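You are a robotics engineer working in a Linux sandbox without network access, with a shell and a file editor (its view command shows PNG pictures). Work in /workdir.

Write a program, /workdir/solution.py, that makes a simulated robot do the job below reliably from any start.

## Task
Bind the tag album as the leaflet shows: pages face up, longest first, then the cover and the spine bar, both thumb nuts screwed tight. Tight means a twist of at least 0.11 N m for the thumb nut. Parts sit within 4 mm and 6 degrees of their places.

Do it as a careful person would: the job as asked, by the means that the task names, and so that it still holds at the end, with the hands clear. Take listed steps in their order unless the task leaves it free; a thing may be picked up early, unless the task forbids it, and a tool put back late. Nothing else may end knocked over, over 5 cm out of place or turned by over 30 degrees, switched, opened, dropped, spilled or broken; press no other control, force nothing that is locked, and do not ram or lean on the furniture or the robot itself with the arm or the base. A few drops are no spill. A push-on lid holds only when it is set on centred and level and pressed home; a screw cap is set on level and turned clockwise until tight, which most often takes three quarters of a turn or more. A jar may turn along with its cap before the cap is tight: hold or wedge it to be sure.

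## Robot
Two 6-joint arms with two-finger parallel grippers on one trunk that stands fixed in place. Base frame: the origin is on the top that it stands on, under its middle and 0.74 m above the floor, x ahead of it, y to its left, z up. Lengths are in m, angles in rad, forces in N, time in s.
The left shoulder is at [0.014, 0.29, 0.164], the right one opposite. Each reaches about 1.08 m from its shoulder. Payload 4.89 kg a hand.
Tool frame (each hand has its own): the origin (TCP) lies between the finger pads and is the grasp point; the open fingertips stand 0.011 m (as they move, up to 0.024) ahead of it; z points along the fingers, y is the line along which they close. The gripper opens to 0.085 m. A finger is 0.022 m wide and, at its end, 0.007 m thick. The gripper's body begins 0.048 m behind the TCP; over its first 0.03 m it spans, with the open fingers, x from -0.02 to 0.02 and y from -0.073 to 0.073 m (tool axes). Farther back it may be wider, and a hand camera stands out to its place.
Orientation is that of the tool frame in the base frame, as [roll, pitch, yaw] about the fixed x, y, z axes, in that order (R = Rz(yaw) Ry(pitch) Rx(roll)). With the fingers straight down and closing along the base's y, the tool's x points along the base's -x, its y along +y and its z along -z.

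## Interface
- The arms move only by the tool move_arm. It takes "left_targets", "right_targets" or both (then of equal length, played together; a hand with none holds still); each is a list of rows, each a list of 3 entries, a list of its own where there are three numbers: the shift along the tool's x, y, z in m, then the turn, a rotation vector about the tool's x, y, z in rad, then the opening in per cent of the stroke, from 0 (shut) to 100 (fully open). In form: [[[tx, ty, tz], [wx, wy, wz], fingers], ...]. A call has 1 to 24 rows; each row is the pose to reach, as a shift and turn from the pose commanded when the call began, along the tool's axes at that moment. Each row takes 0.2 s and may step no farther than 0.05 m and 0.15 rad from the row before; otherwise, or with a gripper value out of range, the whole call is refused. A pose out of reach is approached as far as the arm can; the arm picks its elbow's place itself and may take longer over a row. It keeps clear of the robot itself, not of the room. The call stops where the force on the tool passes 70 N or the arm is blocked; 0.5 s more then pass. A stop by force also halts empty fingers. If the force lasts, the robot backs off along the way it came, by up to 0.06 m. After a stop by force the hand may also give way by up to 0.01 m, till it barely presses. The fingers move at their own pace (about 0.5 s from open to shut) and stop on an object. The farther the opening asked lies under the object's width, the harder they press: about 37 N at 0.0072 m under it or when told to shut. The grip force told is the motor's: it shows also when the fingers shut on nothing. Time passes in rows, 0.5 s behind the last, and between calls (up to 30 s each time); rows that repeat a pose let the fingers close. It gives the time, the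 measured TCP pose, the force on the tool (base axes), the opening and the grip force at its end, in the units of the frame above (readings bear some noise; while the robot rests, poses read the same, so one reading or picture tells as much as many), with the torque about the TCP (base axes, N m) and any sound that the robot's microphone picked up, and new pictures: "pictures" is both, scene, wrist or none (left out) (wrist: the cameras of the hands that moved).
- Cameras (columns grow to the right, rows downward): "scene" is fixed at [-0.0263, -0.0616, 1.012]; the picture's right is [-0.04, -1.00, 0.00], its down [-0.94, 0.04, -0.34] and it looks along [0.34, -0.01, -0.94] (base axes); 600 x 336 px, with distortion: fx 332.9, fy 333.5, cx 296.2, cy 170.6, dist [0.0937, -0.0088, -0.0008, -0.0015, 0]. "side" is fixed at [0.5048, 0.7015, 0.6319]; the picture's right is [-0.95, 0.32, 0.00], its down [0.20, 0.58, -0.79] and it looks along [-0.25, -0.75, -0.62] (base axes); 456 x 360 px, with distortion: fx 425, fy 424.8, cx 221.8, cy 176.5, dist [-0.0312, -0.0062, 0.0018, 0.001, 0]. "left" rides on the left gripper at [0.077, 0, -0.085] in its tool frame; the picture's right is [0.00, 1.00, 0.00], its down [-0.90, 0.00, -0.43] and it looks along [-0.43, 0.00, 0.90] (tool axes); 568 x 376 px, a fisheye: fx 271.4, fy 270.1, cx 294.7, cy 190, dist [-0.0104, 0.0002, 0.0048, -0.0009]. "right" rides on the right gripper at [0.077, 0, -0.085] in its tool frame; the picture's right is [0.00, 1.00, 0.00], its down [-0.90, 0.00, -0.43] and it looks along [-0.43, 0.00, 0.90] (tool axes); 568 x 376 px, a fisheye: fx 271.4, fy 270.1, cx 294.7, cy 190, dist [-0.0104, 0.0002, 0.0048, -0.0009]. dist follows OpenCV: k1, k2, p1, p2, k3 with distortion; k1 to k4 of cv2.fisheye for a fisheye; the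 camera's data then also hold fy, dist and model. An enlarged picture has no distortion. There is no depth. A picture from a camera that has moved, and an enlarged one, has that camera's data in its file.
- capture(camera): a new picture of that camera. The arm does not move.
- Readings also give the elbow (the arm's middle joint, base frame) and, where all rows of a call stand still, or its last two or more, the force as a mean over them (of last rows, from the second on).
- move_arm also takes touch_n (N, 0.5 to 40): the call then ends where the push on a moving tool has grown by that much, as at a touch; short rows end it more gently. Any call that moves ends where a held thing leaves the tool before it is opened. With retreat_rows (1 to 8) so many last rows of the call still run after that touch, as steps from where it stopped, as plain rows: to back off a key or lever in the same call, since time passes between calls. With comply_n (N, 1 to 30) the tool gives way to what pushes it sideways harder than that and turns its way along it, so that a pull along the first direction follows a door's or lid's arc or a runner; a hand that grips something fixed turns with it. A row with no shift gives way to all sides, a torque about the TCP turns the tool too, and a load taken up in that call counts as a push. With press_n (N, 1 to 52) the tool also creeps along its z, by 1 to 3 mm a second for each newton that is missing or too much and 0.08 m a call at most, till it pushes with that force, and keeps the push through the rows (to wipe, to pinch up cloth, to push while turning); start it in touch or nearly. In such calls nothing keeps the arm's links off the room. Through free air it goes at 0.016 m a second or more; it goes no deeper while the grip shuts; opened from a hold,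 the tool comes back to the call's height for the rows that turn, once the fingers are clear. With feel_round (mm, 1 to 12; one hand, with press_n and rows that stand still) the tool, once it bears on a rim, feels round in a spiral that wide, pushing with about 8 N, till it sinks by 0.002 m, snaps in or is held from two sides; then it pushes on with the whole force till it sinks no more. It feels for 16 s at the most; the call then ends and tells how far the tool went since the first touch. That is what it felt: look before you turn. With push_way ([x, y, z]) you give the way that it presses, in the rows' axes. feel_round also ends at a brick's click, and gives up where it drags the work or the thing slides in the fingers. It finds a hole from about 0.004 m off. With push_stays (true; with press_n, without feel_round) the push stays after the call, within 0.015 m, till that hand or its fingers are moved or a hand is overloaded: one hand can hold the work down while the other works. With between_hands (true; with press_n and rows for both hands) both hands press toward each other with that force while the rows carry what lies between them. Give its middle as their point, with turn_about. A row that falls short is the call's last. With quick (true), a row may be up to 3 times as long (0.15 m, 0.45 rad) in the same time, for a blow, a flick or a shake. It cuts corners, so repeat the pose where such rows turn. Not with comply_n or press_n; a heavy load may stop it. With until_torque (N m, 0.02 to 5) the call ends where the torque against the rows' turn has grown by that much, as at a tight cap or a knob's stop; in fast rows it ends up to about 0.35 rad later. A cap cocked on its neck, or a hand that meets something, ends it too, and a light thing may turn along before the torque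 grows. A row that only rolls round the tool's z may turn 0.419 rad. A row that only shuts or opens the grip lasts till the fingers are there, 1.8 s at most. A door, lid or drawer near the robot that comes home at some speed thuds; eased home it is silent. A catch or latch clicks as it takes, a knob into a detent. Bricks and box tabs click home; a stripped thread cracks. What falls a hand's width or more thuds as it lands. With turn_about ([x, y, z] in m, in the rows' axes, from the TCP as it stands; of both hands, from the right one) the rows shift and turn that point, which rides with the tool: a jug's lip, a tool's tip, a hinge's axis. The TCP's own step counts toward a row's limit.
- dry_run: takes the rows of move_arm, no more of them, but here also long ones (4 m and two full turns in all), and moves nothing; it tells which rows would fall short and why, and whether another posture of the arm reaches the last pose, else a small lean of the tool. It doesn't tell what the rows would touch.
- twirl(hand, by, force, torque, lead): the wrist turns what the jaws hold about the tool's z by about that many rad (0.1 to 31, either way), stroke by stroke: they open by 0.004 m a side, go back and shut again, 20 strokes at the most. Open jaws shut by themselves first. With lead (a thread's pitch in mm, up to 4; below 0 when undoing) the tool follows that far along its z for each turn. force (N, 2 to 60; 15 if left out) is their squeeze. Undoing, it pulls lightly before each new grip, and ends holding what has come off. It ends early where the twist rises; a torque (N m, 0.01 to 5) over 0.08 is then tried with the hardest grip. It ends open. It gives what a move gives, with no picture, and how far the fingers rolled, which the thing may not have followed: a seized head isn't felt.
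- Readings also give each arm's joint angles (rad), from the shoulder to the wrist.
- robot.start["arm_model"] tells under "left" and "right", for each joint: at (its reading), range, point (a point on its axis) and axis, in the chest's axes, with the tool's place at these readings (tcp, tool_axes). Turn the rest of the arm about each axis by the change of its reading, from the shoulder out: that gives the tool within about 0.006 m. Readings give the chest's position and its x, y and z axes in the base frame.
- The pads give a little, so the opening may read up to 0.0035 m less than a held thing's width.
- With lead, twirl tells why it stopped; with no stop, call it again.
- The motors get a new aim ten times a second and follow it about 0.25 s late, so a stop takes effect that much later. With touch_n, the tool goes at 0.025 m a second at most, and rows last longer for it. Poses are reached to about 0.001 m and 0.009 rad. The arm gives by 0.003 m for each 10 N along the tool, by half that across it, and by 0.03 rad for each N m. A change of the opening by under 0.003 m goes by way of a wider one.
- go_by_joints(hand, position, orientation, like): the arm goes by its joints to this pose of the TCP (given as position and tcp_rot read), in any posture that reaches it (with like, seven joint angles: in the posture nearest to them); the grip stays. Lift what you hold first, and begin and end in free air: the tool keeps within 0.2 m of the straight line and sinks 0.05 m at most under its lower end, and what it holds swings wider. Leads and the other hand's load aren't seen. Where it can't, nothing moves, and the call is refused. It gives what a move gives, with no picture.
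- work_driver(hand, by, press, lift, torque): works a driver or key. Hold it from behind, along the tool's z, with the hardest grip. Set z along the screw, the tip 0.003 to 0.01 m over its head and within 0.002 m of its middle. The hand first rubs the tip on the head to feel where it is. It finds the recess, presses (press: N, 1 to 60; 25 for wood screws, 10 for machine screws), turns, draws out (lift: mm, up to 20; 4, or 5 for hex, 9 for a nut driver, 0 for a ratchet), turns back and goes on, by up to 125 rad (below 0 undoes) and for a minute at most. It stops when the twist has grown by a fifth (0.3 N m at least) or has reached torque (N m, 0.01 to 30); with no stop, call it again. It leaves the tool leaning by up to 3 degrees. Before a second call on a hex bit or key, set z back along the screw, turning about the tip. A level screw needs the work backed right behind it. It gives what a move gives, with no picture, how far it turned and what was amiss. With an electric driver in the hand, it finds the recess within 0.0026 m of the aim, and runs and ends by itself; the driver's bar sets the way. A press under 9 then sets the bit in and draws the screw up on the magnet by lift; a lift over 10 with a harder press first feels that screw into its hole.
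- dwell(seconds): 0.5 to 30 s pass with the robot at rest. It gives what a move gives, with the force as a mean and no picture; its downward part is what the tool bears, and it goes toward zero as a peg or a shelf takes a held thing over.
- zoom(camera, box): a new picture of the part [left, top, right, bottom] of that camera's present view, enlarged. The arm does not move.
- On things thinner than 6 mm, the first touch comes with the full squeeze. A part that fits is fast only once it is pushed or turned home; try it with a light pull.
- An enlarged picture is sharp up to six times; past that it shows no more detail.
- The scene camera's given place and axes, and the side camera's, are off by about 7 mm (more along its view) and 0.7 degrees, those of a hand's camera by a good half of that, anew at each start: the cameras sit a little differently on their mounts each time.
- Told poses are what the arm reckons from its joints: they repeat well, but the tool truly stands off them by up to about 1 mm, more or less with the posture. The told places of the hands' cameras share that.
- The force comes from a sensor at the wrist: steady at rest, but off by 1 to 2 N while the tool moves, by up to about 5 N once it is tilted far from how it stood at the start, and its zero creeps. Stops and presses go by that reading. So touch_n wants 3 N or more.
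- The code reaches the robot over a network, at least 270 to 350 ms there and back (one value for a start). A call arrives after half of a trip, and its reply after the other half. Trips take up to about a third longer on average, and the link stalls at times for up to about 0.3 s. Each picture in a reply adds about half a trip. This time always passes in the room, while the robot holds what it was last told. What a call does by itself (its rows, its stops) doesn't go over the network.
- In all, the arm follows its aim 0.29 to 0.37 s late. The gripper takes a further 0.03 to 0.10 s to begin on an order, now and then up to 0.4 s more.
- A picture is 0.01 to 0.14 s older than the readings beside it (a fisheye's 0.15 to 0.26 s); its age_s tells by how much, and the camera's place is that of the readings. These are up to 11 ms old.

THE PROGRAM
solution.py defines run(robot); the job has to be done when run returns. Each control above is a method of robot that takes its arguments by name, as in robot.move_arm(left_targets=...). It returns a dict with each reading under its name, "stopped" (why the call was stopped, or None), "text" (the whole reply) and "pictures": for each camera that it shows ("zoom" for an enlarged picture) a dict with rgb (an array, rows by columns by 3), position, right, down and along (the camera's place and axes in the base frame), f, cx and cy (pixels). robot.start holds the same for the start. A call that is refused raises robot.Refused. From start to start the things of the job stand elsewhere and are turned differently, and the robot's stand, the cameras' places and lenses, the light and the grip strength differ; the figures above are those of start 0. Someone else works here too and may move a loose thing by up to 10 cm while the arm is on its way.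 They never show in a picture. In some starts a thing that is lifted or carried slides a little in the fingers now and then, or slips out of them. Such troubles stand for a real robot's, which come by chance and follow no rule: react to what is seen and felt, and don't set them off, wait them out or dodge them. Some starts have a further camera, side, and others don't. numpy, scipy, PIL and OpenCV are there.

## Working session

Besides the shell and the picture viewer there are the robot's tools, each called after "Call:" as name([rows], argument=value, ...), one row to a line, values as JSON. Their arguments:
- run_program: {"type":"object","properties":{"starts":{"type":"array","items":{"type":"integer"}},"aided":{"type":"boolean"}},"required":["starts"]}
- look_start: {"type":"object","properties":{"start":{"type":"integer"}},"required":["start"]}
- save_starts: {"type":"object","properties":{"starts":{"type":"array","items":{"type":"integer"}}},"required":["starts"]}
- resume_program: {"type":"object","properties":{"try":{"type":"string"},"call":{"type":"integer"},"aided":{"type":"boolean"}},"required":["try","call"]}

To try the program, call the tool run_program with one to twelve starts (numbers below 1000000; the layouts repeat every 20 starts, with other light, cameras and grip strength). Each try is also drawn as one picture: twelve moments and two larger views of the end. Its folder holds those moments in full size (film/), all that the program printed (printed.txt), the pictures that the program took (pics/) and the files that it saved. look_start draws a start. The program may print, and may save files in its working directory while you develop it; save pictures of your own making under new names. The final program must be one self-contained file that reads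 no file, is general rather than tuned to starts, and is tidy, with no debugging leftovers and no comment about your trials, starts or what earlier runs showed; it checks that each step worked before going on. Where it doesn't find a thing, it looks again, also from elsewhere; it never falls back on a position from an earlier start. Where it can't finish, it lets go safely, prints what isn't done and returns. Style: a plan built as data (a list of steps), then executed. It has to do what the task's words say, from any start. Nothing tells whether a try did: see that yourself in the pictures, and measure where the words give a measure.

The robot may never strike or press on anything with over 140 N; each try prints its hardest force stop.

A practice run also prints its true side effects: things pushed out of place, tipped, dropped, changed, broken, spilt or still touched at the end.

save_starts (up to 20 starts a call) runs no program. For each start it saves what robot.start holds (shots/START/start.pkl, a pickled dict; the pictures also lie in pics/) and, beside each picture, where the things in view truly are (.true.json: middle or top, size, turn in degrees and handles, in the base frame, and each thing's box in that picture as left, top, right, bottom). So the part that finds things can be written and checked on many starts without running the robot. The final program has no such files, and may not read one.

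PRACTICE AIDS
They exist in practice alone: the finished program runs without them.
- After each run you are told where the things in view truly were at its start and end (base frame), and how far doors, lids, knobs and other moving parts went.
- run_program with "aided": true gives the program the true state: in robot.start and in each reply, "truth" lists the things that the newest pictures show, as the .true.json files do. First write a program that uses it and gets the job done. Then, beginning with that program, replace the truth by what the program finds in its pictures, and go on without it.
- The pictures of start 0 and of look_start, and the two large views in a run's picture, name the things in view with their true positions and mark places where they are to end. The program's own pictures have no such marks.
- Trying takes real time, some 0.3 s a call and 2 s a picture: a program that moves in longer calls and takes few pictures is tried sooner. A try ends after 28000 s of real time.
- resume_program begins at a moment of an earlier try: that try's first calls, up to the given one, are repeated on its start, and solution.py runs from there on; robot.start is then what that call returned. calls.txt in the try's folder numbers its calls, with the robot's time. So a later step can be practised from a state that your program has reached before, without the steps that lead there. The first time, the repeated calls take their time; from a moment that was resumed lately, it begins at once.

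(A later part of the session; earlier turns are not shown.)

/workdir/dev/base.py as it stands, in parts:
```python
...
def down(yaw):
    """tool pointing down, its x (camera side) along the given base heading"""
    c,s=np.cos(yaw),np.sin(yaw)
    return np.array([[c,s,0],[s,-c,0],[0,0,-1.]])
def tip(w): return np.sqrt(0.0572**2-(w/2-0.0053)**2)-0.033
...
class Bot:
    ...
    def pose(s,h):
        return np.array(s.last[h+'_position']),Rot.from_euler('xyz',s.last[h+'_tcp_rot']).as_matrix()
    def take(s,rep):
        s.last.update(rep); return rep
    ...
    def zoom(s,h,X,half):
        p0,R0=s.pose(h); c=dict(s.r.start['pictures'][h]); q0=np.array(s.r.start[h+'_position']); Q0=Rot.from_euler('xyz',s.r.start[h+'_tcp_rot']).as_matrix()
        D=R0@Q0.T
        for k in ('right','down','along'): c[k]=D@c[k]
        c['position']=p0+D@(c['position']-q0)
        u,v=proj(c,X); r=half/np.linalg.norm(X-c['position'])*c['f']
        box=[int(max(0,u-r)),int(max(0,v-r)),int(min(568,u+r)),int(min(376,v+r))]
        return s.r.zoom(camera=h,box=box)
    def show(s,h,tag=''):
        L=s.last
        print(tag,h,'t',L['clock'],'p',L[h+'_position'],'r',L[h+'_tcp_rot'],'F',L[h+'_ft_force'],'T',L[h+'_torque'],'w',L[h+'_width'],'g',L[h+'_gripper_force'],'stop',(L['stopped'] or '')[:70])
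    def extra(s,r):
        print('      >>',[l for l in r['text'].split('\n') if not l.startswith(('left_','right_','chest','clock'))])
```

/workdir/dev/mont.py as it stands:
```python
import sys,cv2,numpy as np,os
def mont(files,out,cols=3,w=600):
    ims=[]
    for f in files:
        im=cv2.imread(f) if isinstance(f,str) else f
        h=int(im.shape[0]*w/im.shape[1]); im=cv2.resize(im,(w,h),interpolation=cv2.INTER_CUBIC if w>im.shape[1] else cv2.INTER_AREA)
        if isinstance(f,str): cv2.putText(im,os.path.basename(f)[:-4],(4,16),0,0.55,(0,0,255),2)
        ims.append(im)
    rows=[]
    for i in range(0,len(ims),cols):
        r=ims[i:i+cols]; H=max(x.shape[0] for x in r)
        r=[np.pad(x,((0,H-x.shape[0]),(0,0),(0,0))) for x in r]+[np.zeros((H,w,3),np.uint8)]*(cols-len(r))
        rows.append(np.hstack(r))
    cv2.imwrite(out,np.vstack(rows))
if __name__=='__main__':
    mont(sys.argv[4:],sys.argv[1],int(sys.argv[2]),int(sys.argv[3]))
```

Call:
run_program(starts=[0], aided=true)

```text
start 0: the program ran to its end; ended at 228 s after 156 calls; force stops 0; side effects: none; picture: runs/006_start0/film.png
truly, at the start (base frame, m): album page middle [0.205, -0.17, 0.019], turned -90.0 degrees; album page middle [0.305, 0.26, 0.019], turned -90.0 degrees; album page middle [0.405, -0.17, 0.019], turned -90.0 degrees; album page middle [0.205, 0.26, 0.019], turned -90.0 degrees; album page middle [0.305, -0.17, 0.019], turned -90.0 degrees; album page middle [0.405, 0.26, 0.019], turned -90.0 degrees; album cover middle [0.39, 0.045, 0.019], turned -90.0 degrees; spine bar middle [0.195, 0.095, 0.019], turned 0.0 degrees; thumb nut middle [0.057, 0.08, 0.007], turned 95.0 degrees; thumb nut middle [0.221, -0.05, 0.015], turned 7.0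 degrees; tag album leaflet middle [0.57, 0.045, 0.133], turned -90.0 degrees; orange paper pad middle [0.585, -0.47, 0.013], turned -89.0 degrees; green paper pad middle [0.585, -0.3, 0.008], turned -89.0 degrees; white paper pad middle [0.585, 0.39, 0.015], turned -91.0 degrees; tag album board middle [0.305, 0.045, 0.009], turned -90.0 degrees; album back middle [0.275, 0.045, 0.031], turned -90.0 degrees
truly, at the end (base frame, m): album page middle [0.275, 0.05, 0.016], turned -90.0 degrees; album page middle [0.275, 0.055, 0.02], turned -90.0 degrees; album page middle [0.275, 0.06, 0.024], turned -90.0 degrees; album page middle [0.275, 0.066, 0.028], turned -90.0 degrees; album page middle [0.275, 0.07, 0.032], turned -90.0 degrees; album page middle [0.276, 0.076, 0.036], turned -90.0 degrees; album cover middle [0.275, 0.08, 0.04], turned -90.0 degrees; spine bar middle [0.275, 0.119, 0.044], turned -90.0 degrees; thumb nut middle [0.057, 0.08, 0.007], turned 95.0 degrees; thumb nut middle [0.221, -0.05, 0.015], turned 7.0 degrees; album back middle [0.275, 0.045, 0.031], turned -90.0 degrees; tag album board middle [0.305, 0.045, 0.009], turned -90.0 degrees; tag album leaflet middle [0.57, 0.045, 0.133], turned -90.0 degrees; white paper pad middle [0.585, 0.39, 0.015], turned -91.0 degrees
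1 g 14.7 stop stopped in row 6 (right hand): the force on the tool changed by as muc
      >> ["right joints allow a turn about the tool's z of: [0.524, -5.411]", "stopped in row 6 (right hand): the force on the tool changed by as much as was asked; the commanded pose now lies on the row's line, as far along as the tool got"]
      >> ["right joints allow a turn about the tool's z of: [0.524, -5.411]"]
[('album page', [0.275, 0.05, 0.016], -90.0, 0), ('album page', [0.275, 0.055, 0.02], -90.0, 0), ('album page', [0.275, 0.06, 0.024], -90.0, 0), ('album page', [0.275, 0.066, 0.028], -90.0, 0), ('album page', [0.275, 0.07, 0.032], -90.0, 0), ('album page', [0.276, 0.076, 0.036], -90.0, 0), ('album cover', [0.275, 0.08, 0.04], -90.0, 0), ('album back', [0.275, 0.045, 0.031], -90.0, 0)]
   err [ 0.7 -0.7 -0.1] [-4.6 -0.  -0.6]
   err [-0.3  0.6  0.2] [-3.6  1.  -2.6]
at page right t 207.6 p [0.1955, 0.0952, 0.0326] r [3.138, 0.002, 3.14] F [-0.4, -0.3, 0.6] T [0.05, -0.06, 0.0] w 0.0648 g 0.1 stop 
gripped right t 209.3 p [0.1954, 0.0951, 0.0326] r [3.138, 0.002, 3.14] F [-0.3, -0.4, 0.1] T [0.07, -0.04, 0.01] w 0.0561 g 14.8 stop 
      >> ["right joints allow a turn about the tool's z of: [1.92, -4.014]"]
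lifted right t 210.7 p [0.1949, 0.0947, 0.0849] r [3.138, 0.002, 3.14] F [-0.5, -0.4, 0.5] T [0.04, -0.08, 0.0] w 0.0561 g 14.4 stop 
   err [-0.4  0.1 -0.8] [ 6.6 -5.  -1.8]
   err [ 0.9 -0.1  0.3] [-3.6  4.   7.2]
   err [ 0.1 -0.2  0.1] [-3.6  3.  -1.8]
   err [ 0.  -0.3 -0. ] [ 6.6 -5.  -1.8]
down (seat at 0.0555) right t 224.3 p [0.2751, 0.1187, 0.0609] r [-3.14, -0.005, 1.569] F [-0.7, -0.4, 0.9] T [0.06, -0.14, 0.01] w 0.0561 g 14.7 stop stopped in row 5 (right hand): the force on the tool changed by as muc
      >> ["right joints allow a turn about the tool's z of: [0.524, -5.585]", "stopped in row 5 (right hand): the force on the tool changed by as much as was asked; the commanded pose now lies on the row's line, as far along as the tool got"]
      >> ["right joints allow a turn about the tool's z of: [0.524, -5.585]"]
[('album page', [0.275, 0.05, 0.016], -90.0, 0), ('album page', [0.275, 0.055, 0.02], -90.0, 0), ('album page', [0.275, 0.06, 0.024], -90.0, 0), ('album page', [0.275, 0.066, 0.028], -90.0, 0), ('album page', [0.275, 0.07, 0.032], -90.0, 0), ('album page', [0.276, 0.076, 0.036], -90.0, 0), ('album cover', [0.275, 0.08, 0.04], -90.0, 0), ('spine bar', [0.275, 0.119, 0.044], -90.0, 0), ('album back', [0.275, 0.045, 0.031], -90.0, 0)]
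```

```bash
cd /workdir; grep -v ">>\|^\[(" runs/006_start0/printed.txt | cut -c1-200; ls runs/006_start0/pics/*.png | wc -l; cd runs/006_start0/pics; F=$(ls *zoom.png); python3 /workdir/dev/mont.py /tmp/a.png 5 360 $(echo $F | cut -d' ' -f1-9,26-33)
```

```text
   err [ 0.4 -1.1  0.6] [0.6 3.  1.2]
   err [-0.6  1.1 -0.1] [0.6 2.  1.2]
at page right t 19.7 p [0.2057, -0.1699, 0.033] r [-3.142, -0.005, 1.564] F [0.1, 0.4, 0.9] T [-0.07, 0.01, 0.01] w 0.0651 g 0.1 stop 
gripped right t 21.4 p [0.2056, -0.17, 0.033] r [-3.142, -0.007, 1.563] F [0.2, 0.1, 0.5] T [0.01, 0.03, 0.02] w 0.0561 g 7.3 stop 
lifted right t 22.8 p [0.2049, -0.1706, 0.0844] r [-3.142, 0.002, 1.573] F [-0.4, 0.4, -0.2] T [-0.09, -0.06, -0.03] w 0.0561 g 7.4 stop 
   err [-0.6  0.5 -0.2] [0.4 4.  2.2]
   err [ 0.9  0.1 -0.5] [-0.6  2.  -8.8]
   err [ 0.  -0.9  0.6] [-0.4 -7.   2.2]
   err [-0.2  0.3 -0.7] [-1.6  2.   1.2]
down (seat at 0.0275) right t 36.2 p [0.2752, 0.0507, 0.0331] r [-3.14, 0.002, 1.572] F [-0.2, -0.2, 1.2] T [0.01, -0.04, 0.01] w 0.0561 g 7.8 stop stopped in row 12 (right hand): the force on the too
   err [ 0.5 -0.2  0.1] [-1.6 -2.   0.2]
   err [ 0.6 -0.2  0.3] [-1.6 -2.   0.2]
at page right t 47.5 p [0.3046, 0.2602, 0.0316] r [-3.14, -0.002, 1.571] F [-0.3, -0.6, 0.2] T [0.07, -0.06, 0.02] w 0.0648 g 0.0 stop 
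gripped right t 49.2 p [0.3047, 0.2602, 0.0319] r [3.141, -0.002, 1.571] F [-0.2, -0.4, 0.9] T [0.03, -0.1, 0.01] w 0.0561 g 12.2 stop 
lifted right t 50.6 p [0.3047, 0.2602, 0.085] r [3.141, 0.005, 1.571] F [0.0, -0.5, -0.6] T [0.07, 0.0, -0.01] w 0.0561 g 12.4 stop 
   err [ 0.2  0.5 -0.7] [-0.4  2.   0.2]
   err [0.6 0.5 0.2] [-0.4  2.   0.2]
   err [-0.8 -0.5 -0. ] [-0.4  2.   0.2]
   err [ 0.5  0.5 -0. ] [-0.4  2.   0.2]
down (seat at 0.0315) right t 63.9 p [0.2751, 0.0548, 0.0373] r [-3.141, -0.007, 1.571] F [0.3, 0.6, 1.9] T [-0.06, -0.01, 0.01] w 0.0561 g 13.0 stop stopped in row 11 (right hand): the force on the t
   err [ 0.4  0.3 -1. ] [ 1.6 -3.   1.2]
   err [0.5 0.2 0.4] [ 3.6 -5.   0.2]
at page right t 75.3 p [0.405, -0.1705, 0.0326] r [-3.137, 0.004, 1.572] F [-0.3, 0.3, 0.8] T [-0.07, -0.06, 0.02] w 0.0651 g 0.1 stop 
gripped right t 77.1 p [0.405, -0.1705, 0.0329] r [-3.138, 0.004, 1.572] F [-0.3, -0.1, 0.6] T [0.0, -0.06, 0.01] w 0.0561 g 18.0 stop 
lifted right t 78.5 p [0.4047, -0.1702, 0.085] r [-3.142, 0.002, 1.571] F [-0.3, -0.6, -1.0] T [0.09, -0.03, -0.01] w 0.0561 g 17.8 stop 
   err [ 0.   0.2 -0.4] [0.6 3.  1.2]
   err [ 0.   0.  -0.4] [0.6 1.  1.2]
down (seat at 0.0355) right t 89.0 p [0.2753, 0.0603, 0.0412] r [3.141, 0.001, 1.572] F [-0.7, -0.2, 0.6] T [-0.01, -0.11, 0.01] w 0.0561 g 18.6 stop stopped in row 10 (right hand): the force on the t
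   err [ 0.5 -0.3  0.3] [-0.6 -5.  -1.8]
   err [-0.5  0.8 -0.6] [ 0.6  3.  -1.8]
at page right t 100.0 p [0.2052, 0.2595, 0.0328] r [-3.14, -0.005, 1.569] F [-1.2, 0.0, 0.3] T [-0.01, -0.17, 0.0] w 0.0645 g 0.0 stop 
gripped right t 101.8 p [0.2052, 0.2595, 0.0332] r [-3.142, -0.005, 1.569] F [-0.3, -0.1, 0.5] T [0.0, -0.08, 0.0] w 0.0561 g 28.4 stop 
lifted right t 103.1 p [0.2051, 0.26, 0.0847] r [-3.14, 0.005, 1.578] F [-0.9, 0.3, -0.6] T [-0.04, -0.12, -0.01] w 0.0561 g 28.9 stop 
   err [ 0.   0.1 -0.1] [-0.4  5.  -1.8]
   err [ 0.1  0.3 -0.4] [-0.4 -3.  -1.8]
   err [0.  0.2 0.5] [-0.4 -3.  -1.8]
   err [ 0.2 -0.7  0.4] [-1.6  5.   7.2]
down (seat at 0.0395) right t 115.9 p [0.2754, 0.0652, 0.0453] r [-3.14, -0.003, 1.569] F [-0.5, 0.6, 1.2] T [-0.02, -0.08, 0.01] w 0.0561 g 28.7 stop stopped in row 9 (right hand): the force on the t
   err [ 0.1 -0.7 -0.1] [-3.6  3.   0.2]
   err [0.3 0.3 0.3] [-1.6  1.   0.2]
at page right t 127.2 p [0.3055, -0.1697, 0.0325] r [-3.14, 0.001, 1.571] F [-0.4, -0.3, 0.4] T [0.05, -0.06, 0.0] w 0.0657 g 0.2 stop 
gripped right t 129.0 p [0.3054, -0.1697, 0.0325] r [-3.14, 0.001, 1.571] F [-0.3, -0.4, 0.4] T [0.05, -0.05, 0.02] w 0.0561 g 12.4 stop 
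lifted right t 130.3 p [0.3039, -0.1707, 0.0845] r [3.138, 0.0, 1.569] F [-0.6, -0.4, -0.5] T [0.05, -0.07, 0.0] w 0.0561 g 12.0 stop 
   err [0.8 0.5 0.2] [-5.6  0.   0.2]
   err [-0.4  0.3 -0.3] [ 3.6  0.  -0.8]
   err [-0.4 -0.7 -0.4] [ 3.6  0.  -0.8]
   err [ 0.8  0.2 -0.3] [-6.6  0.   0.2]
down (seat at 0.0435) right t 143.4 p [0.2753, 0.0705, 0.0488] r [3.138, 0.0, 1.571] F [-1.2, -0.1, 0.6] T [0.03, -0.17, 0.01] w 0.0561 g 12.7 stop stopped in row 8 (right hand): the force on the tool
   err [-0.1  0.2  0.7] [-3.6  0.   0.2]
   err [-0.1  0.2 -0.6] [-3.6 -2.   0.2]
at page right t 154.6 p [0.4054, 0.2601, 0.033] r [3.136, 0.0, 1.571] F [-1.0, -0.2, 0.6] T [0.03, -0.15, 0.02] w 0.0648 g 0.1 stop 
gripped right t 156.3 p [0.4051, 0.2601, 0.0325] r [3.136, 0.0, 1.571] F [-0.3, 0.2, 0.2] T [-0.03, -0.07, 0.01] w 0.0561 g 12.0 stop 
lifted right t 157.7 p [0.4052, 0.2601, 0.0852] r [-3.14, -0.002, 1.571] F [-0.4, -0.7, -0.1] T [0.11, -0.05, -0.02] w 0.0561 g 12.0 stop 
   err [ 0.5  0.8 -0.5] [-1.6 -2.   0.2]
   err [-0.3 -0.4  0.5] [-1.6 -2.   0.2]
   err [-0.5 -0.5 -0.6] [ 6.6 -2.   0.2]
   err [0.5 0.2 0.2] [-1.6  7.   0.2]
down (seat at 0.0475) right t 169.8 p [0.2758, 0.0754, 0.0598] r [-3.14, -0.002, 1.571] F [-0.5, -0.4, 0.0] T [0.06, -0.07, -0.01] w 0.0561 g 12.4 stop stopped in row 6 (right hand): the force on the 
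   err [-0.3  0.4  0.4] [ 3.6 -3.   2.2]
   err [ 0.7 -0.6 -0.4] [-5.6 -5.  -8.8]
at page right t 180.1 p [0.3897, 0.0449, 0.0326] r [3.138, 0.003, 1.571] F [-0.5, 0.2, 0.5] T [-0.03, -0.09, 0.01] w 0.0651 g 0.0 stop 
gripped right t 181.8 p [0.3897, 0.0449, 0.0323] r [3.138, 0.004, 1.574] F [-0.7, 0.8, 0.9] T [-0.15, -0.09, -0.01] w 0.0561 g 14.2 stop 
lifted right t 183.2 p [0.3897, 0.0452, 0.0854] r [-3.14, 0.0, 1.574] F [-0.5, 0.1, -0.2] T [-0.01, -0.08, 0.0] w 0.0561 g 14.2 stop 
   err [-0.7 -0.5 -0.2] [-0.4  2.   4.2]
   err [ 1.   0.4 -0. ] [-0.4  0.   4.2]
   err [-0.1 -0.4 -0. ] [-0.6 -0.  -4.8]
   err [-0.2  0.4 -0.2] [ 0.4 -0.   3.2]
down (seat at 0.0515) right t 194.9 p [0.2754, 0.0806, 0.0576] r [-3.142, 0.0, 1.574] F [-0.8, -0.2, 0.8] T [0.0, -0.11, 0.02] w 0.0561 g 14.7 stop stopped in row 6 (right hand): the force on the tool
   err [ 0.7 -0.7 -0.1] [-4.6 -0.  -0.6]
   err [-0.3  0.6  0.2] [-3.6  1.  -2.6]
at page right t 207.6 p [0.1955, 0.0952, 0.0326] r [3.138, 0.002, 3.14] F [-0.4, -0.3, 0.6] T [0.05, -0.06, 0.0] w 0.0648 g 0.1 stop 
gripped right t 209.3 p [0.1954, 0.0951, 0.0326] r [3.138, 0.002, 3.14] F [-0.3, -0.4, 0.1] T [0.07, -0.04, 0.01] w 0.0561 g 14.8 stop 
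lifted right t 210.7 p [0.1949, 0.0947, 0.0849] r [3.138, 0.002, 3.14] F [-0.5, -0.4, 0.5] T [0.04, -0.08, 0.0] w 0.0561 g 14.4 stop 
   err [-0.4  0.1 -0.8] [ 6.6 -5.  -1.8]
   err [ 0.9 -0.1  0.3] [-3.6  4.   7.2]
   err [ 0.1 -0.2  0.1] [-3.6  3.  -1.8]
   err [ 0.  -0.3 -0. ] [ 6.6 -5.  -1.8]
down (seat at 0.0555) right t 224.3 p [0.2751, 0.1187, 0.0609] r [-3.14, -0.005, 1.569] F [-0.7, -0.4, 0.9] T [0.06, -0.14, 0.01] w 0.0561 g 14.7 stop stopped in row 5 (right hand): the force on the t
37
```

View /tmp/a.png

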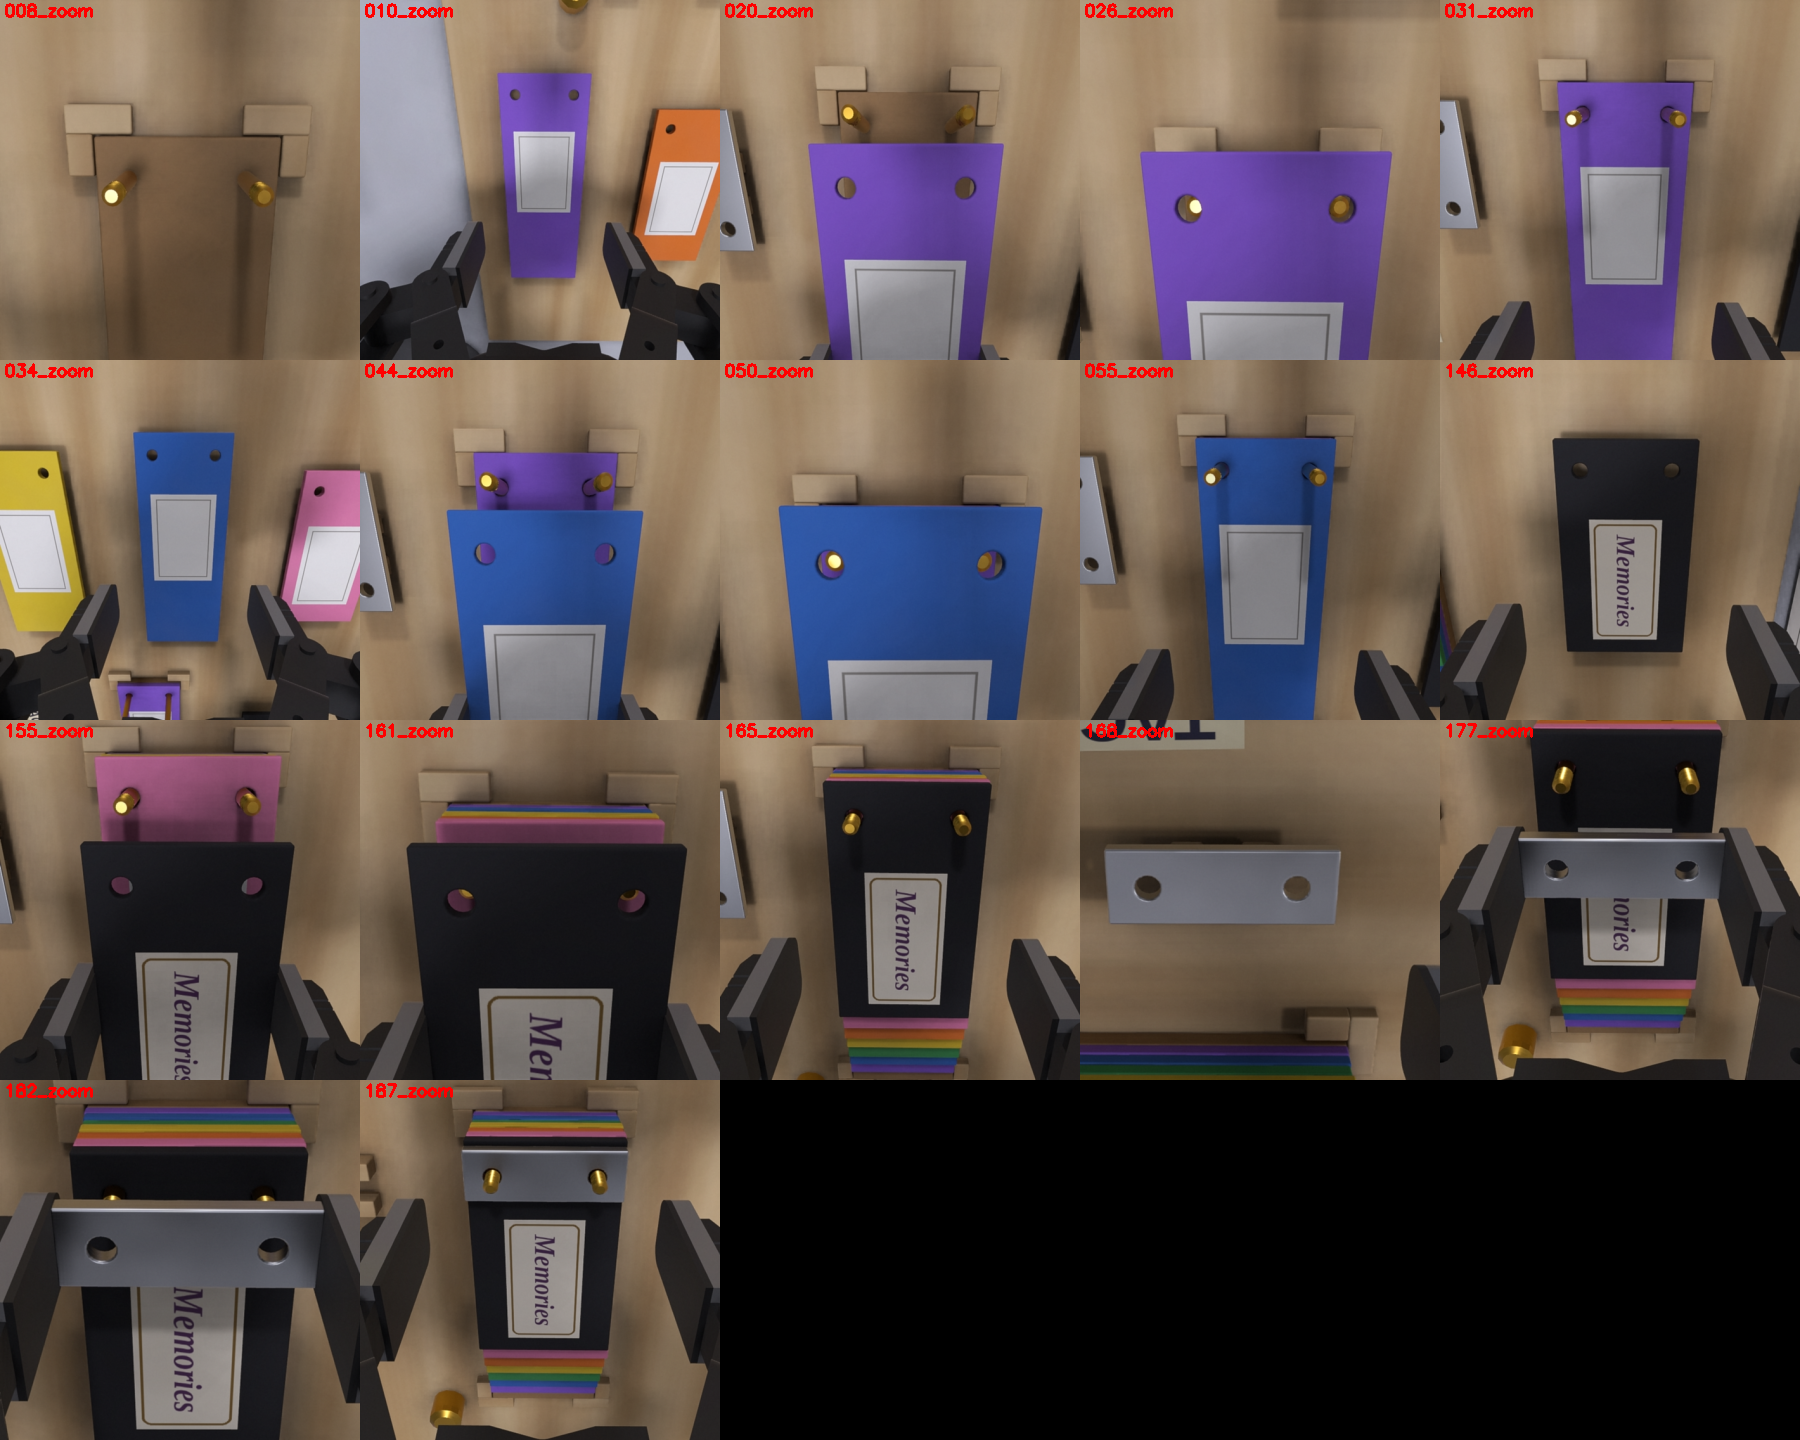

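```bash
cd /workdir; tail -3 runs/006_start0/calls.txt; cat dev/base.py > solution.py; cat >> solution.py <<'EOF'

def run(robot):
    b=Bot(robot); h='right'; D=down(np.pi/2)
    b.grip[h]=40
    def step(d,w,n=2):
        b.take(robot.move_arm(right_targets=[[d,w,40]]*n,pictures='none'))
    p0,R0=b.pose(h)
    for name,d,w in (('tx',[0.0003,0,0],[0,0,0]),('ty',[0,0.0003,0],[0,0,0]),('wz',[0,0,0],[0,0,0.003]),('wx',[0,0,0],[0.003,0,0])):
        cum=0
        for s in (1,1,1,1,1,-1,-1,-1,-1,-1,0,0):
            step([s*x for x in d],[s*x for x in w]); cum+=s
            p,R=b.pose(h)
            print(name,cum,np.round(R0.T@(p-p0)*1e3,1),np.round(Rot.from_matrix(R0.T@R).as_rotvec()*1e3,0),b.last['right_joint angles'])
EOF
```

```text
154 226.0 s move_arm
155 227.4 s move_arm
156 227.7 s zoom
```

Call:
resume_program(try="006_start0", call=156, aided=true)

```text
start 0: the program ran to its end; ended at 294 s after 48 calls; force stops 0; side effects: none; picture: runs/007_start0/film.png
truly, at the start (base frame, m): album page middle [0.205, -0.17, 0.019], turned -90.0 degrees; album page middle [0.305, 0.26, 0.019], turned -90.0 degrees; album page middle [0.405, -0.17, 0.019], turned -90.0 degrees; album page middle [0.205, 0.26, 0.019], turned -90.0 degrees; album page middle [0.305, -0.17, 0.019], turned -90.0 degrees; album page middle [0.405, 0.26, 0.019], turned -90.0 degrees; album cover middle [0.39, 0.045, 0.019], turned -90.0 degrees; spine bar middle [0.195, 0.095, 0.019], turned 0.0 degrees; thumb nut middle [0.057, 0.08, 0.007], turned 95.0 degrees; thumb nut middle [0.221, -0.05, 0.015], turned 7.0 degrees; tag album leaflet middle [0.57, 0.045, 0.133], turned -90.0 degrees; orange paper pad middle [0.585, -0.47, 0.013], turned -89.0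 degrees; green paper pad middle [0.585, -0.3, 0.008], turned -89.0 degrees; white paper pad middle [0.585, 0.39, 0.015], turned -91.0 degrees; tag album board middle [0.305, 0.045, 0.009], turned -90.0 degrees; album back middle [0.275, 0.045, 0.031], turned -90.0 degrees
truly, at the end (base frame, m): album page middle [0.275, 0.05, 0.016], turned -90.0 degrees; album page middle [0.275, 0.055, 0.02], turned -90.0 degrees; album page middle [0.275, 0.06, 0.024], turned -90.0 degrees; album page middle [0.275, 0.066, 0.028], turned -90.0 degrees; album page middle [0.275, 0.07, 0.032], turned -90.0 degrees; album page middle [0.276, 0.076, 0.036], turned -90.0 degrees; album cover middle [0.275, 0.08, 0.04], turned -90.0 degrees; spine bar middle [0.275, 0.119, 0.044], turned -90.0 degrees; thumb nut middle [0.057, 0.08, 0.007], turned 95.0 degrees; thumb nut middle [0.221, -0.05, 0.015], turned 7.0 degrees; album back middle [0.275, 0.045, 0.031], turned -90.0 degrees; tag album board middle [0.305, 0.045, 0.009], turned -90.0 degrees; tag album leaflet middle [0.57, 0.045, 0.133], turned -90.0 degrees; white paper pad middle [0.585, 0.39, 0.015], turned -91.0 degrees
192, 1.571, 2.529]
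ty 3 [-0.2  0.8  0.1] [0. 0. 0.] [0.956, 0.354, 0.0, 1.843, 2.192, 1.571, 2.529]
ty 2 [-0.2  0.8  0.1] [0. 0. 0.] [0.956, 0.354, 0.0, 1.843, 2.192, 1.571, 2.529]
ty 1 [-0.2  0.8  0.1] [0. 0. 0.] [0.956, 0.354, 0.0, 1.843, 2.192, 1.571, 2.529]
ty 0 [-0.  -0.2  0.1] [0. 0. 0.] [0.956, 0.353, 0.0, 1.845, 2.194, 1.571, 2.529]
ty 0 [ 0.  -0.1  0.1] [0. 0. 0.] [0.956, 0.353, 0.0, 1.845, 2.192, 1.571, 2.529]
ty 0 [ 0.  -0.1  0.2] [0. 0. 0.] [0.956, 0.353, 0.0, 1.845, 2.192, 1.571, 2.529]
wz 1 [ 0.  -0.1  0.1] [0. 0. 0.] [0.956, 0.353, 0.0, 1.845, 2.192, 1.571, 2.529]
wz 2 [ 0.  -0.1  0.1] [0. 0. 0.] [0.956, 0.353, 0.0, 1.845, 2.192, 1.571, 2.529]
wz 3 [ 0.  -0.1  0.1] [0. 0. 0.] [0.956, 0.353, 0.0, 1.845, 2.192, 1.571, 2.529]
wz 4 [ 0.  -0.2  0.2] [0. 0. 9.] [0.956, 0.353, 0.0, 1.845, 2.194, 1.571, 2.538]
wz 5 [ 0.  -0.2  0.2] [0. 0. 9.] [0.956, 0.353, 0.0, 1.845, 2.194, 1.571, 2.538]
wz 4 [ 0.  -0.1  0.2] [0. 0. 9.] [0.956, 0.353, 0.0, 1.845, 2.194, 1.571, 2.538]
wz 3 [ 0.  -0.1  0.2] [0. 0. 9.] [0.956, 0.353, 0.0, 1.845, 2.194, 1.571, 2.538]
wz 2 [ 0.  -0.2  0.2] [ 0. -1.  0.] [0.956, 0.353, 0.0, 1.845, 2.194, 1.571, 2.529]
wz 1 [ 0.  -0.2  0.2] [ 0. -1.  0.] [0.956, 0.353, 0.0, 1.845, 2.194, 1.571, 2.529]
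wz 0 [ 0.  -0.2  0.2] [ 0. -1.  0.] [0.956, 0.353, 0.0, 1.845, 2.194, 1.571, 2.529]
wz 0 [ 0.  -0.2  0.2] [ 0. -1.  0.] [0.956, 0.353, 0.0, 1.845, 2.194, 1.571, 2.529]
wz 0 [ 0.  -0.2  0.2] [ 0. -1.  0.] [0.956, 0.353, 0.0, 1.845, 2.194, 1.571, 2.529]
wx 1 [ 0.  -0.2  0.2] [ 0. -1.  0.] [0.956, 0.353, 0.0, 1.845, 2.194, 1.571, 2.529]
wx 2 [ 0.  -0.1  0.2] [ 0. -1.  0.] [0.956, 0.353, 0.0, 1.845, 2.194, 1.571, 2.529]
wx 3 [ 0.  -0.1  0.2] [ 0. -1.  0.] [0.956, 0.353, 0.0, 1.845, 2.194, 1.571, 2.529]
wx 4 [ 0.  -0.1  0.2] [ 8. -1.  0.] [0.955, 0.354, 0.0, 1.841, 2.187, 1.562, 2.527]
wx 5 [ 0.  -0.1  0.2] [ 8. -1.  0.] [0.955, 0.354, 0.0, 1.841, 2.187, 1.562, 2.527]
wx 4 [ 0.  -0.1  0.2] [ 8. -1.  0.] [0.955, 0.354, 0.0, 1.841, 2.187, 1.562, 2.527]
wx 3 [ 0.  -0.1  0.2] [ 8. -1.  0.] [0.955, 0.354, 0.0, 1.841, 2.187, 1.562, 2.527]
wx 2 [-0.1 -0.2  0.3] [ 0. -1.  0.] [0.956, 0.353, 0.0, 1.845, 2.194, 1.571, 2.529]
wx 1 [ 0.  -0.2  0.3] [ 0. -1.  0.] [0.956, 0.353, 0.0, 1.845, 2.194, 1.571, 2.529]
wx 0 [ 0.  -0.2  0.3] [ 0. -1.  0.] [0.956, 0.353, 0.0, 1.845, 2.194, 1.571, 2.529]
wx 0 [ 0.  -0.2  0.3] [ 0. -1.  0.] [0.956, 0.353, 0.0, 1.845, 2.194, 1.571, 2.529]
wx 0 [ 0.  -0.2  0.3] [ 0. -1.  0.] [0.956, 0.353, 0.0, 1.845, 2.194, 1.571, 2.529]
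```

```bash
cd /workdir; head -20 runs/007_start0/printed.txt
```

```text
tx 1 [0. 0. 0.] [0. 0. 0.] [0.956, 0.353, 0.0, 1.845, 2.192, 1.571, 2.531]
tx 2 [ 1.  -0.4 -0. ] [0. 0. 0.] [0.958, 0.354, 0.0, 1.841, 2.192, 1.571, 2.531]
tx 3 [ 1.  -0.4 -0. ] [0. 0. 0.] [0.958, 0.354, 0.0, 1.841, 2.192, 1.571, 2.531]
tx 4 [ 1.  -0.4 -0. ] [0. 0. 0.] [0.958, 0.354, 0.0, 1.841, 2.192, 1.571, 2.531]
tx 5 [ 2.1 -0.2 -0.1] [0. 0. 0.] [0.96, 0.358, 0.0, 1.838, 2.19, 1.571, 2.532]
tx 4 [ 1.1 -0.3 -0.2] [0. 0. 0.] [0.958, 0.354, 0.0, 1.841, 2.192, 1.571, 2.531]
tx 3 [ 1.1 -0.3 -0.3] [0. 0. 0.] [0.958, 0.354, 0.0, 1.841, 2.192, 1.571, 2.531]
tx 2 [ 1.1 -0.3 -0.3] [0. 0. 0.] [0.958, 0.354, 0.0, 1.841, 2.192, 1.571, 2.531]
tx 1 [ 1.1 -0.3 -0.2] [0. 0. 0.] [0.958, 0.354, 0.0, 1.841, 2.192, 1.571, 2.531]
tx 0 [ 0.  -0.3  0.2] [0. 0. 0.] [0.956, 0.353, 0.0, 1.845, 2.192, 1.571, 2.529]
tx 0 [ 0.  -0.3  0.2] [0. 0. 0.] [0.956, 0.353, 0.0, 1.845, 2.192, 1.571, 2.529]
tx 0 [ 0.  -0.3  0.2] [0. 0. 0.] [0.956, 0.353, 0.0, 1.845, 2.192, 1.571, 2.529]
ty 1 [ 0.  -0.3  0.2] [0. 0. 0.] [0.956, 0.353, 0.0, 1.845, 2.192, 1.571, 2.529]
ty 2 [-0.2  0.8  0.1] [0. 0. 0.] [0.956, 0.354, 0.0, 1.843, 2.192, 1.571, 2.529]
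ty 3 [-0.2  0.8  0.1] [0. 0. 0.] [0.956, 0.354, 0.0, 1.843, 2.192, 1.571, 2.529]
ty 4 [-0.2  0.8  0.1] [0. 0. 0.] [0.956, 0.354, 0.0, 1.843, 2.192, 1.571, 2.529]
ty 5 [-0.2  0.8  0.1] [0. 0. 0.] [0.956, 0.354, 0.0, 1.843, 2.192, 1.571, 2.529]
ty 4 [-0.2  0.8  0.1] [0. 0. 0.] [0.956, 0.354, 0.0, 1.843, 2.192, 1.571, 2.529]
ty 3 [-0.2  0.8  0.1] [0. 0. 0.] [0.956, 0.354, 0.0, 1.843, 2.192, 1.571, 2.529]
ty 2 [-0.2  0.8  0.1] [0. 0. 0.] [0.956, 0.354, 0.0, 1.843, 2.192, 1.571, 2.529]
```

```bash
cd /workdir; cat dev/base.py > solution.py; cat >> solution.py <<'EOF'

def run(robot):
    b=Bot(robot); h='right'; D=down(np.pi/2)
    C=list(b.pose(h))
    rng=np.random.default_rng(0)
    def go(p,R,grip=40,step=0.04,hold=0,**kw):
        d=C[1].T@(p-C[0]); w=Rot.from_matrix(C[1].T@R).as_rotvec()
        n=int(max(1,np.ceil(np.linalg.norm(d)/step),np.ceil(np.linalg.norm(w)/0.13)))
        rows=[[list(map(float,d*k/n)),list(map(float,w*k/n)),float(grip)] for k in range(1,n+1)]
        r=b.take(robot.move_arm(right_targets=rows+[rows[-1]]*hold,pictures='none',**kw))
        C[:]=[np.array(p,float),R]
        q,Q=b.pose(h)
        if r['stopped']: C[0]=q
        print('   err',np.round((q-p)*1e3,1),np.round(Rot.from_matrix(R.T@Q).as_rotvec()*1e3,0), r['stopped'] or '')
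        return r
    for k in range(14):
        go(np.array([0.275,0.1,0.12])+rng.uniform(-0.02,0.02,3),down(np.pi/2+rng.uniform(-0.1,0.1)*(k>5)),hold=k%2)
    nut=np.array([0.221,-0.05,0.015])
    G=down(np.pi)
    go(nut+[0,0,0.09],G); go(nut+[0,0,0.04],G,hold=1); b.zoom(h,nut,0.025)
    zg=0.0115+tip(0.018)
    go(np.array([nut[0],nut[1],zg]),G,step=0.005,touch_n=4)
    go(C[0],G,grip=15,hold=2); b.show(h,'grip1')
    go(C[0],G,grip=35,hold=2)
    go(C[0],D,grip=35)
    go(C[0],D,grip=15,hold=2); b.show(h,'grip2')
    go(C[0]+[0,0,0.07],D,grip=15,hold=1);  b.zoom(h,C[0]+[0,0,-0.02],0.025)
    post=np.array([0.257,0.118,0.054])
    zc=zg-0.008+0.054
    go(np.array([post[0],post[1]-0.025,0.105]),D,grip=15)
    go(np.array([post[0],post[1]-0.025,zc+0.004]),D,grip=15,hold=1); r=b.zoom(h,post+[0.0,-0.012,0],0.035)
    go(np.array([post[0],post[1],zc+0.004]),D,grip=15,hold=1); r=b.zoom(h,post,0.035)
    print([t for t in r['truth'] if t['name']=='thumb nut'])
    r=go(np.array([post[0],post[1],zc-0.01]),D,grip=15,step=0.001,touch_n=4); b.show(h,f'touch (bottom at post top: {zc:.4f})'); b.extra(r)
    r=b.zoom(h,post,0.035)
    print([t for t in r['truth'] if t['name']=='thumb nut'])
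EOF
```

```text
(no output)
```

Call:
resume_program(try="006_start0", call=156, aided=true)

```text
start 0: the program crashed; ended at 252 s after 16 calls; force stops 0; side effects: none; picture: runs/008_start0/film.png
truly, at the start (base frame, m): album page middle [0.205, -0.17, 0.019], turned -90.0 degrees; album page middle [0.305, 0.26, 0.019], turned -90.0 degrees; album page middle [0.405, -0.17, 0.019], turned -90.0 degrees; album page middle [0.205, 0.26, 0.019], turned -90.0 degrees; album page middle [0.305, -0.17, 0.019], turned -90.0 degrees; album page middle [0.405, 0.26, 0.019], turned -90.0 degrees; album cover middle [0.39, 0.045, 0.019], turned -90.0 degrees; spine bar middle [0.195, 0.095, 0.019], turned 0.0 degrees; thumb nut middle [0.057, 0.08, 0.007], turned 95.0 degrees; thumb nut middle [0.221, -0.05, 0.015], turned 7.0 degrees; tag album leaflet middle [0.57, 0.045, 0.133], turned -90.0 degrees; orange paper pad middle [0.585, -0.47, 0.013], turned -89.0 degrees; green paper pad middle [0.585, -0.3, 0.008], turned -89.0 degrees; white paper pad middle [0.585, 0.39, 0.015], turned -91.0 degrees; tag album board middle [0.305, 0.045, 0.009], turned -90.0 degrees; album back middle [0.275, 0.045, 0.031], turned -90.0 degrees
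truly, at the end (base frame, m): album page middle [0.275, 0.05, 0.016], turned -90.0 degrees; album page middle [0.275, 0.055, 0.02], turned -90.0 degrees; album page middle [0.275, 0.06, 0.024], turned -90.0 degrees; album page middle [0.275, 0.066, 0.028], turned -90.0 degrees; album page middle [0.275, 0.07, 0.032], turned -90.0 degrees; album page middle [0.276, 0.076, 0.036], turned -90.0 degrees; album cover middle [0.275, 0.08, 0.04], turned -90.0 degrees; spine bar middle [0.275, 0.119, 0.044], turned -90.0 degrees; thumb nut middle [0.057, 0.08, 0.007], turned 95.0 degrees; thumb nut middle [0.221, -0.05, 0.015], turned 7.0 degrees; album back middle [0.275, 0.045, 0.031], turned -90.0 degrees; tag album board middle [0.305, 0.045, 0.009], turned -90.0 degrees; tag album leaflet middle [0.57, 0.045, 0.133], turned -90.0 degrees; green paper pad middle [0.585, -0.3, 0.008], turned -89.0 degrees
   err [-0.5  0.2 -0.5] [-6. -4. -7.] 
   err [-0.4  0.2 -0.8] [-6. -5. -7.] 
   err [-0.3  0.4  0.1] [-8. -3. -7.] 
   err [-0.2  0.4 -0.2] [-4.  2. -7.] 
   err [-0.4  0.2 -0.3] [-4. -2. -7.] 
   err [-0.1 -0.1 -0.9] [-6.  0. -7.] 
   err [ 0.1 -0.3 -0.7] [-2.  0. -5.] 
   err [-0.4  0.1 -0.5] [-6.  0. -6.] 
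   err [-0.4  0.  -0.6] [-5.  0. -4.] 
   err [ 0.2  0.  -0.4] [-4.  0. -6.] 
   err [ 0.   0.1 -0.2] [-2.  2. -1.] 
   err [-0.7 -0.1 -0.8] [-4.  0. -4.] 
   err [-0.7  0.2 -0.8] [-6.  0. -3.] 
   err [-0.2  0.3 -0. ] [-2.  0. -5.] 
   err [ 0.5  0.  -0.2] [-2. -5. -4.] 
   err [ 0.8  0.2 -0.6] [-0. -5. -2.] 
Traceback (most recent call last):
  File "solution.py", line 78, in run
    go(nut+[0,0,0.09],G); go(nut+[0,0,0.04],G,hold=1); b.zoom(h,nut,0.025)
                                                       ~~~~~~^^^^^^^^^^^^^
  File "solution.py", line 47, in zoom
    p0,R0=s.pose(h); c=dict(s.r.start['pictures'][h]); q0=np.array(s.r.start[h+'_position']); Q0=Rot.from_euler('xyz',s.r.start[h+'_tcp_rot']).as_matrix()
                            ~~~~~~~~~~~~~~~~~~~~~^^^
KeyError: 'right'
```

```bash
cd /workdir; python3 - <<'EOF'
s=open('dev/base.py').read()
s=s.replace("""        p0,R0=s.pose(h); c=dict(s.r.start['pictures'][h]); q0=np.array(s.r.start[h+'_position']); Q0=Rot.from_euler('xyz',s.r.start[h+'_tcp_rot']).as_matrix()
""","""        if h not in s.cams: s.cams[h]=(s.r.capture(camera=h)['pictures'][h],)+s.pose(h)
        p0,R0=s.pose(h); c,q0,Q0=s.cams[h]; c=dict(c)
""").replace("s.n=0","s.cams={}")
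open('dev/base.py','w').write(s)
t=open('solution.py').read()
t=s+'\n'+t[t.index('def run(robot)'):]
t=t.replace("range(14)","range(0)")
t+="""    for k in range(4):
        r=b.take(robot.twirl(hand=h,by=12,force=15,torque=0.15,lead=0.8)); b.show(h,'twirl'); b.extra(r); print({k:v for k,v in r.items() if k not in ('text','truth','pictures') and not k.startswith(('left','right','chest'))})
        r=b.zoom(h,post,0.035)
        print([t for t in r['truth'] if t['name']=='thumb nut'])
        if 'tight' in b.last['text'] or 'torque' in (b.last['stopped'] or ''): break
        if k==1: break
"""
open('solution.py','w').write(t)
EOF
```

```text
(no output)
```

Call:
resume_program(try="006_start0", call=156, aided=true)

```text
start 0: the program ran to its end; ended at 353 s after 22 calls; force stops 0; side effects: none; picture: runs/009_start0/film.png
truly, at the start (base frame, m): album page middle [0.205, -0.17, 0.019], turned -90.0 degrees; album page middle [0.305, 0.26, 0.019], turned -90.0 degrees; album page middle [0.405, -0.17, 0.019], turned -90.0 degrees; album page middle [0.205, 0.26, 0.019], turned -90.0 degrees; album page middle [0.305, -0.17, 0.019], turned -90.0 degrees; album page middle [0.405, 0.26, 0.019], turned -90.0 degrees; album cover middle [0.39, 0.045, 0.019], turned -90.0 degrees; spine bar middle [0.195, 0.095, 0.019], turned 0.0 degrees; thumb nut middle [0.057, 0.08, 0.007], turned 95.0 degrees; thumb nut middle [0.221, -0.05, 0.015], turned 7.0 degrees; tag album leaflet middle [0.57, 0.045, 0.133], turned -90.0 degrees; orange paper pad middle [0.585, -0.47, 0.013], turned -89.0 degrees; green paper pad middle [0.585, -0.3, 0.008], turned -89.0 degrees; white paper pad middle [0.585, 0.39, 0.015], turned -91.0 degrees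; tag album board middle [0.305, 0.045, 0.009], turned -90.0 degrees; album back middle [0.275, 0.045, 0.031], turned -90.0 degrees
truly, at the end (base frame, m): album page middle [0.275, 0.05, 0.016], turned -90.0 degrees; album page middle [0.275, 0.055, 0.02], turned -90.0 degrees; album page middle [0.275, 0.059, 0.024], turned -90.0 degrees; album page middle [0.275, 0.065, 0.028], turned -90.0 degrees; album page middle [0.275, 0.07, 0.032], turned -90.0 degrees; album page middle [0.276, 0.075, 0.036], turned -90.0 degrees; album cover middle [0.275, 0.08, 0.04], turned -90.0 degrees; spine bar middle [0.275, 0.118, 0.044], turned -90.0 degrees; thumb nut middle [0.057, 0.08, 0.007], turned 95.0 degrees; thumb nut middle [0.257, 0.118, 0.054], turned 80.0 degrees; album back middle [0.275, 0.045, 0.031], turned -90.0 degrees; tag album board middle [0.305, 0.045, 0.009], turned -90.0 degrees; tag album leaflet middle [0.57, 0.045, 0.133], turned -90.0 degrees; white paper pad middle [0.585, 0.39, 0.015], turned -91.0 degrees
4, 0.01] w 0.0177 g 21.4 stop 
   err [ 0.4 -0.1 -0.5] [-6.  2. -5.] 
   err [ 0.   0.6 -1. ] [-6.  2. -7.] 
   err [ 0.  -0.2 -0.4] [-6.  3. -7.] 
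   err [-0.4 -0.2 -0.9] [-6.  2. -7.] 
[{'name': 'thumb nut', 'centre': [0.057, 0.08, 0.007], 'size': [0.018, 0.018, 0.014], 'yaw': 95.0, 'tilt': 0, 'foot_top_z': [0.0, 0.014]}, {'name': 'thumb nut', 'centre': [0.257, 0.117, 0.063], 'size': [0.018, 0.018, 0.014], 'yaw': 8.0, 'tilt': 0, 'foot_top_z': [0.056, 0.07]}]
   err [-0.3  0.   8.1] [-5.  3. -5.] stopped in row 9 (right hand): the force on the tool changed by as much as was asked; the commanded pose now lies on the row's line, as far along as the tool got
touch (bottom at post top: 0.0816) right t 255.2 p [0.2567, 0.118, 0.0797] r [3.137, -0.003, 1.576] F [-0.4, -0.4, 0.9] T [0.04, -0.04, -0.01] w 0.0177 g 21.2 stop stopped in row 9 (right hand): the force on the tool changed by as muc
      >> ["right joints allow a turn about the tool's z of: [0.349, -5.585]", "stopped in row 9 (right hand): the force on the tool changed by as much as was asked; the commanded pose now lies on the row's line, as far along as the tool got"]
[{'name': 'thumb nut', 'centre': [0.057, 0.08, 0.007], 'size': [0.018, 0.018, 0.014], 'yaw': 95.0, 'tilt': 0, 'foot_top_z': [0.0, 0.014]}, {'name': 'thumb nut', 'centre': [0.257, 0.118, 0.058], 'size': [0.018, 0.018, 0.014], 'yaw': 9.0, 'tilt': 0, 'foot_top_z': [0.051, 0.065]}]
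twirl right t 303.5 p [0.2572, 0.118, 0.0774] r [-3.133, 0.002, 2.138] F [-0.6, -0.4, 0.7] T [0.07, -0.08, 0.01] w 0.0276 g 0.0 stop 
      >> ['fingers rolled: 12.008', 'strokes: 5']
{'stopped': None, 'clock': 303.5, 'fingers rolled': 12.008, 'strokes': 5}
[{'name': 'thumb nut', 'centre': [0.057, 0.08, 0.007], 'size': [0.018, 0.018, 0.014], 'yaw': 95.0, 'tilt': 0, 'foot_top_z': [0.0, 0.014]}, {'name': 'thumb nut', 'centre': [0.257, 0.118, 0.056], 'size': [0.018, 0.018, 0.014], 'yaw': 44.0, 'tilt': 0, 'foot_top_z': [0.049, 0.063]}]
twirl right t 352.7 p [0.2575, 0.1182, 0.0755] r [-3.129, -0.009, 2.698] F [-0.4, -0.2, -0.4] T [0.03, -0.06, 0.0] w 0.0273 g 0.1 stop 
      >> ['fingers rolled: 12.008', 'strokes: 5']
{'stopped': None, 'clock': 352.7, 'fingers rolled': 12.008, 'strokes': 5}
[{'name': 'thumb nut', 'centre': [0.057, 0.08, 0.007], 'size': [0.018, 0.018, 0.014], 'yaw': 95.0, 'tilt': 0, 'foot_top_z': [0.0, 0.014]}, {'name': 'thumb nut', 'centre': [0.257, 0.118, 0.054], 'size': [0.018, 0.018, 0.014], 'yaw': 80.0, 'tilt': 0, 'foot_top_z': [0.047, 0.061]}]
```

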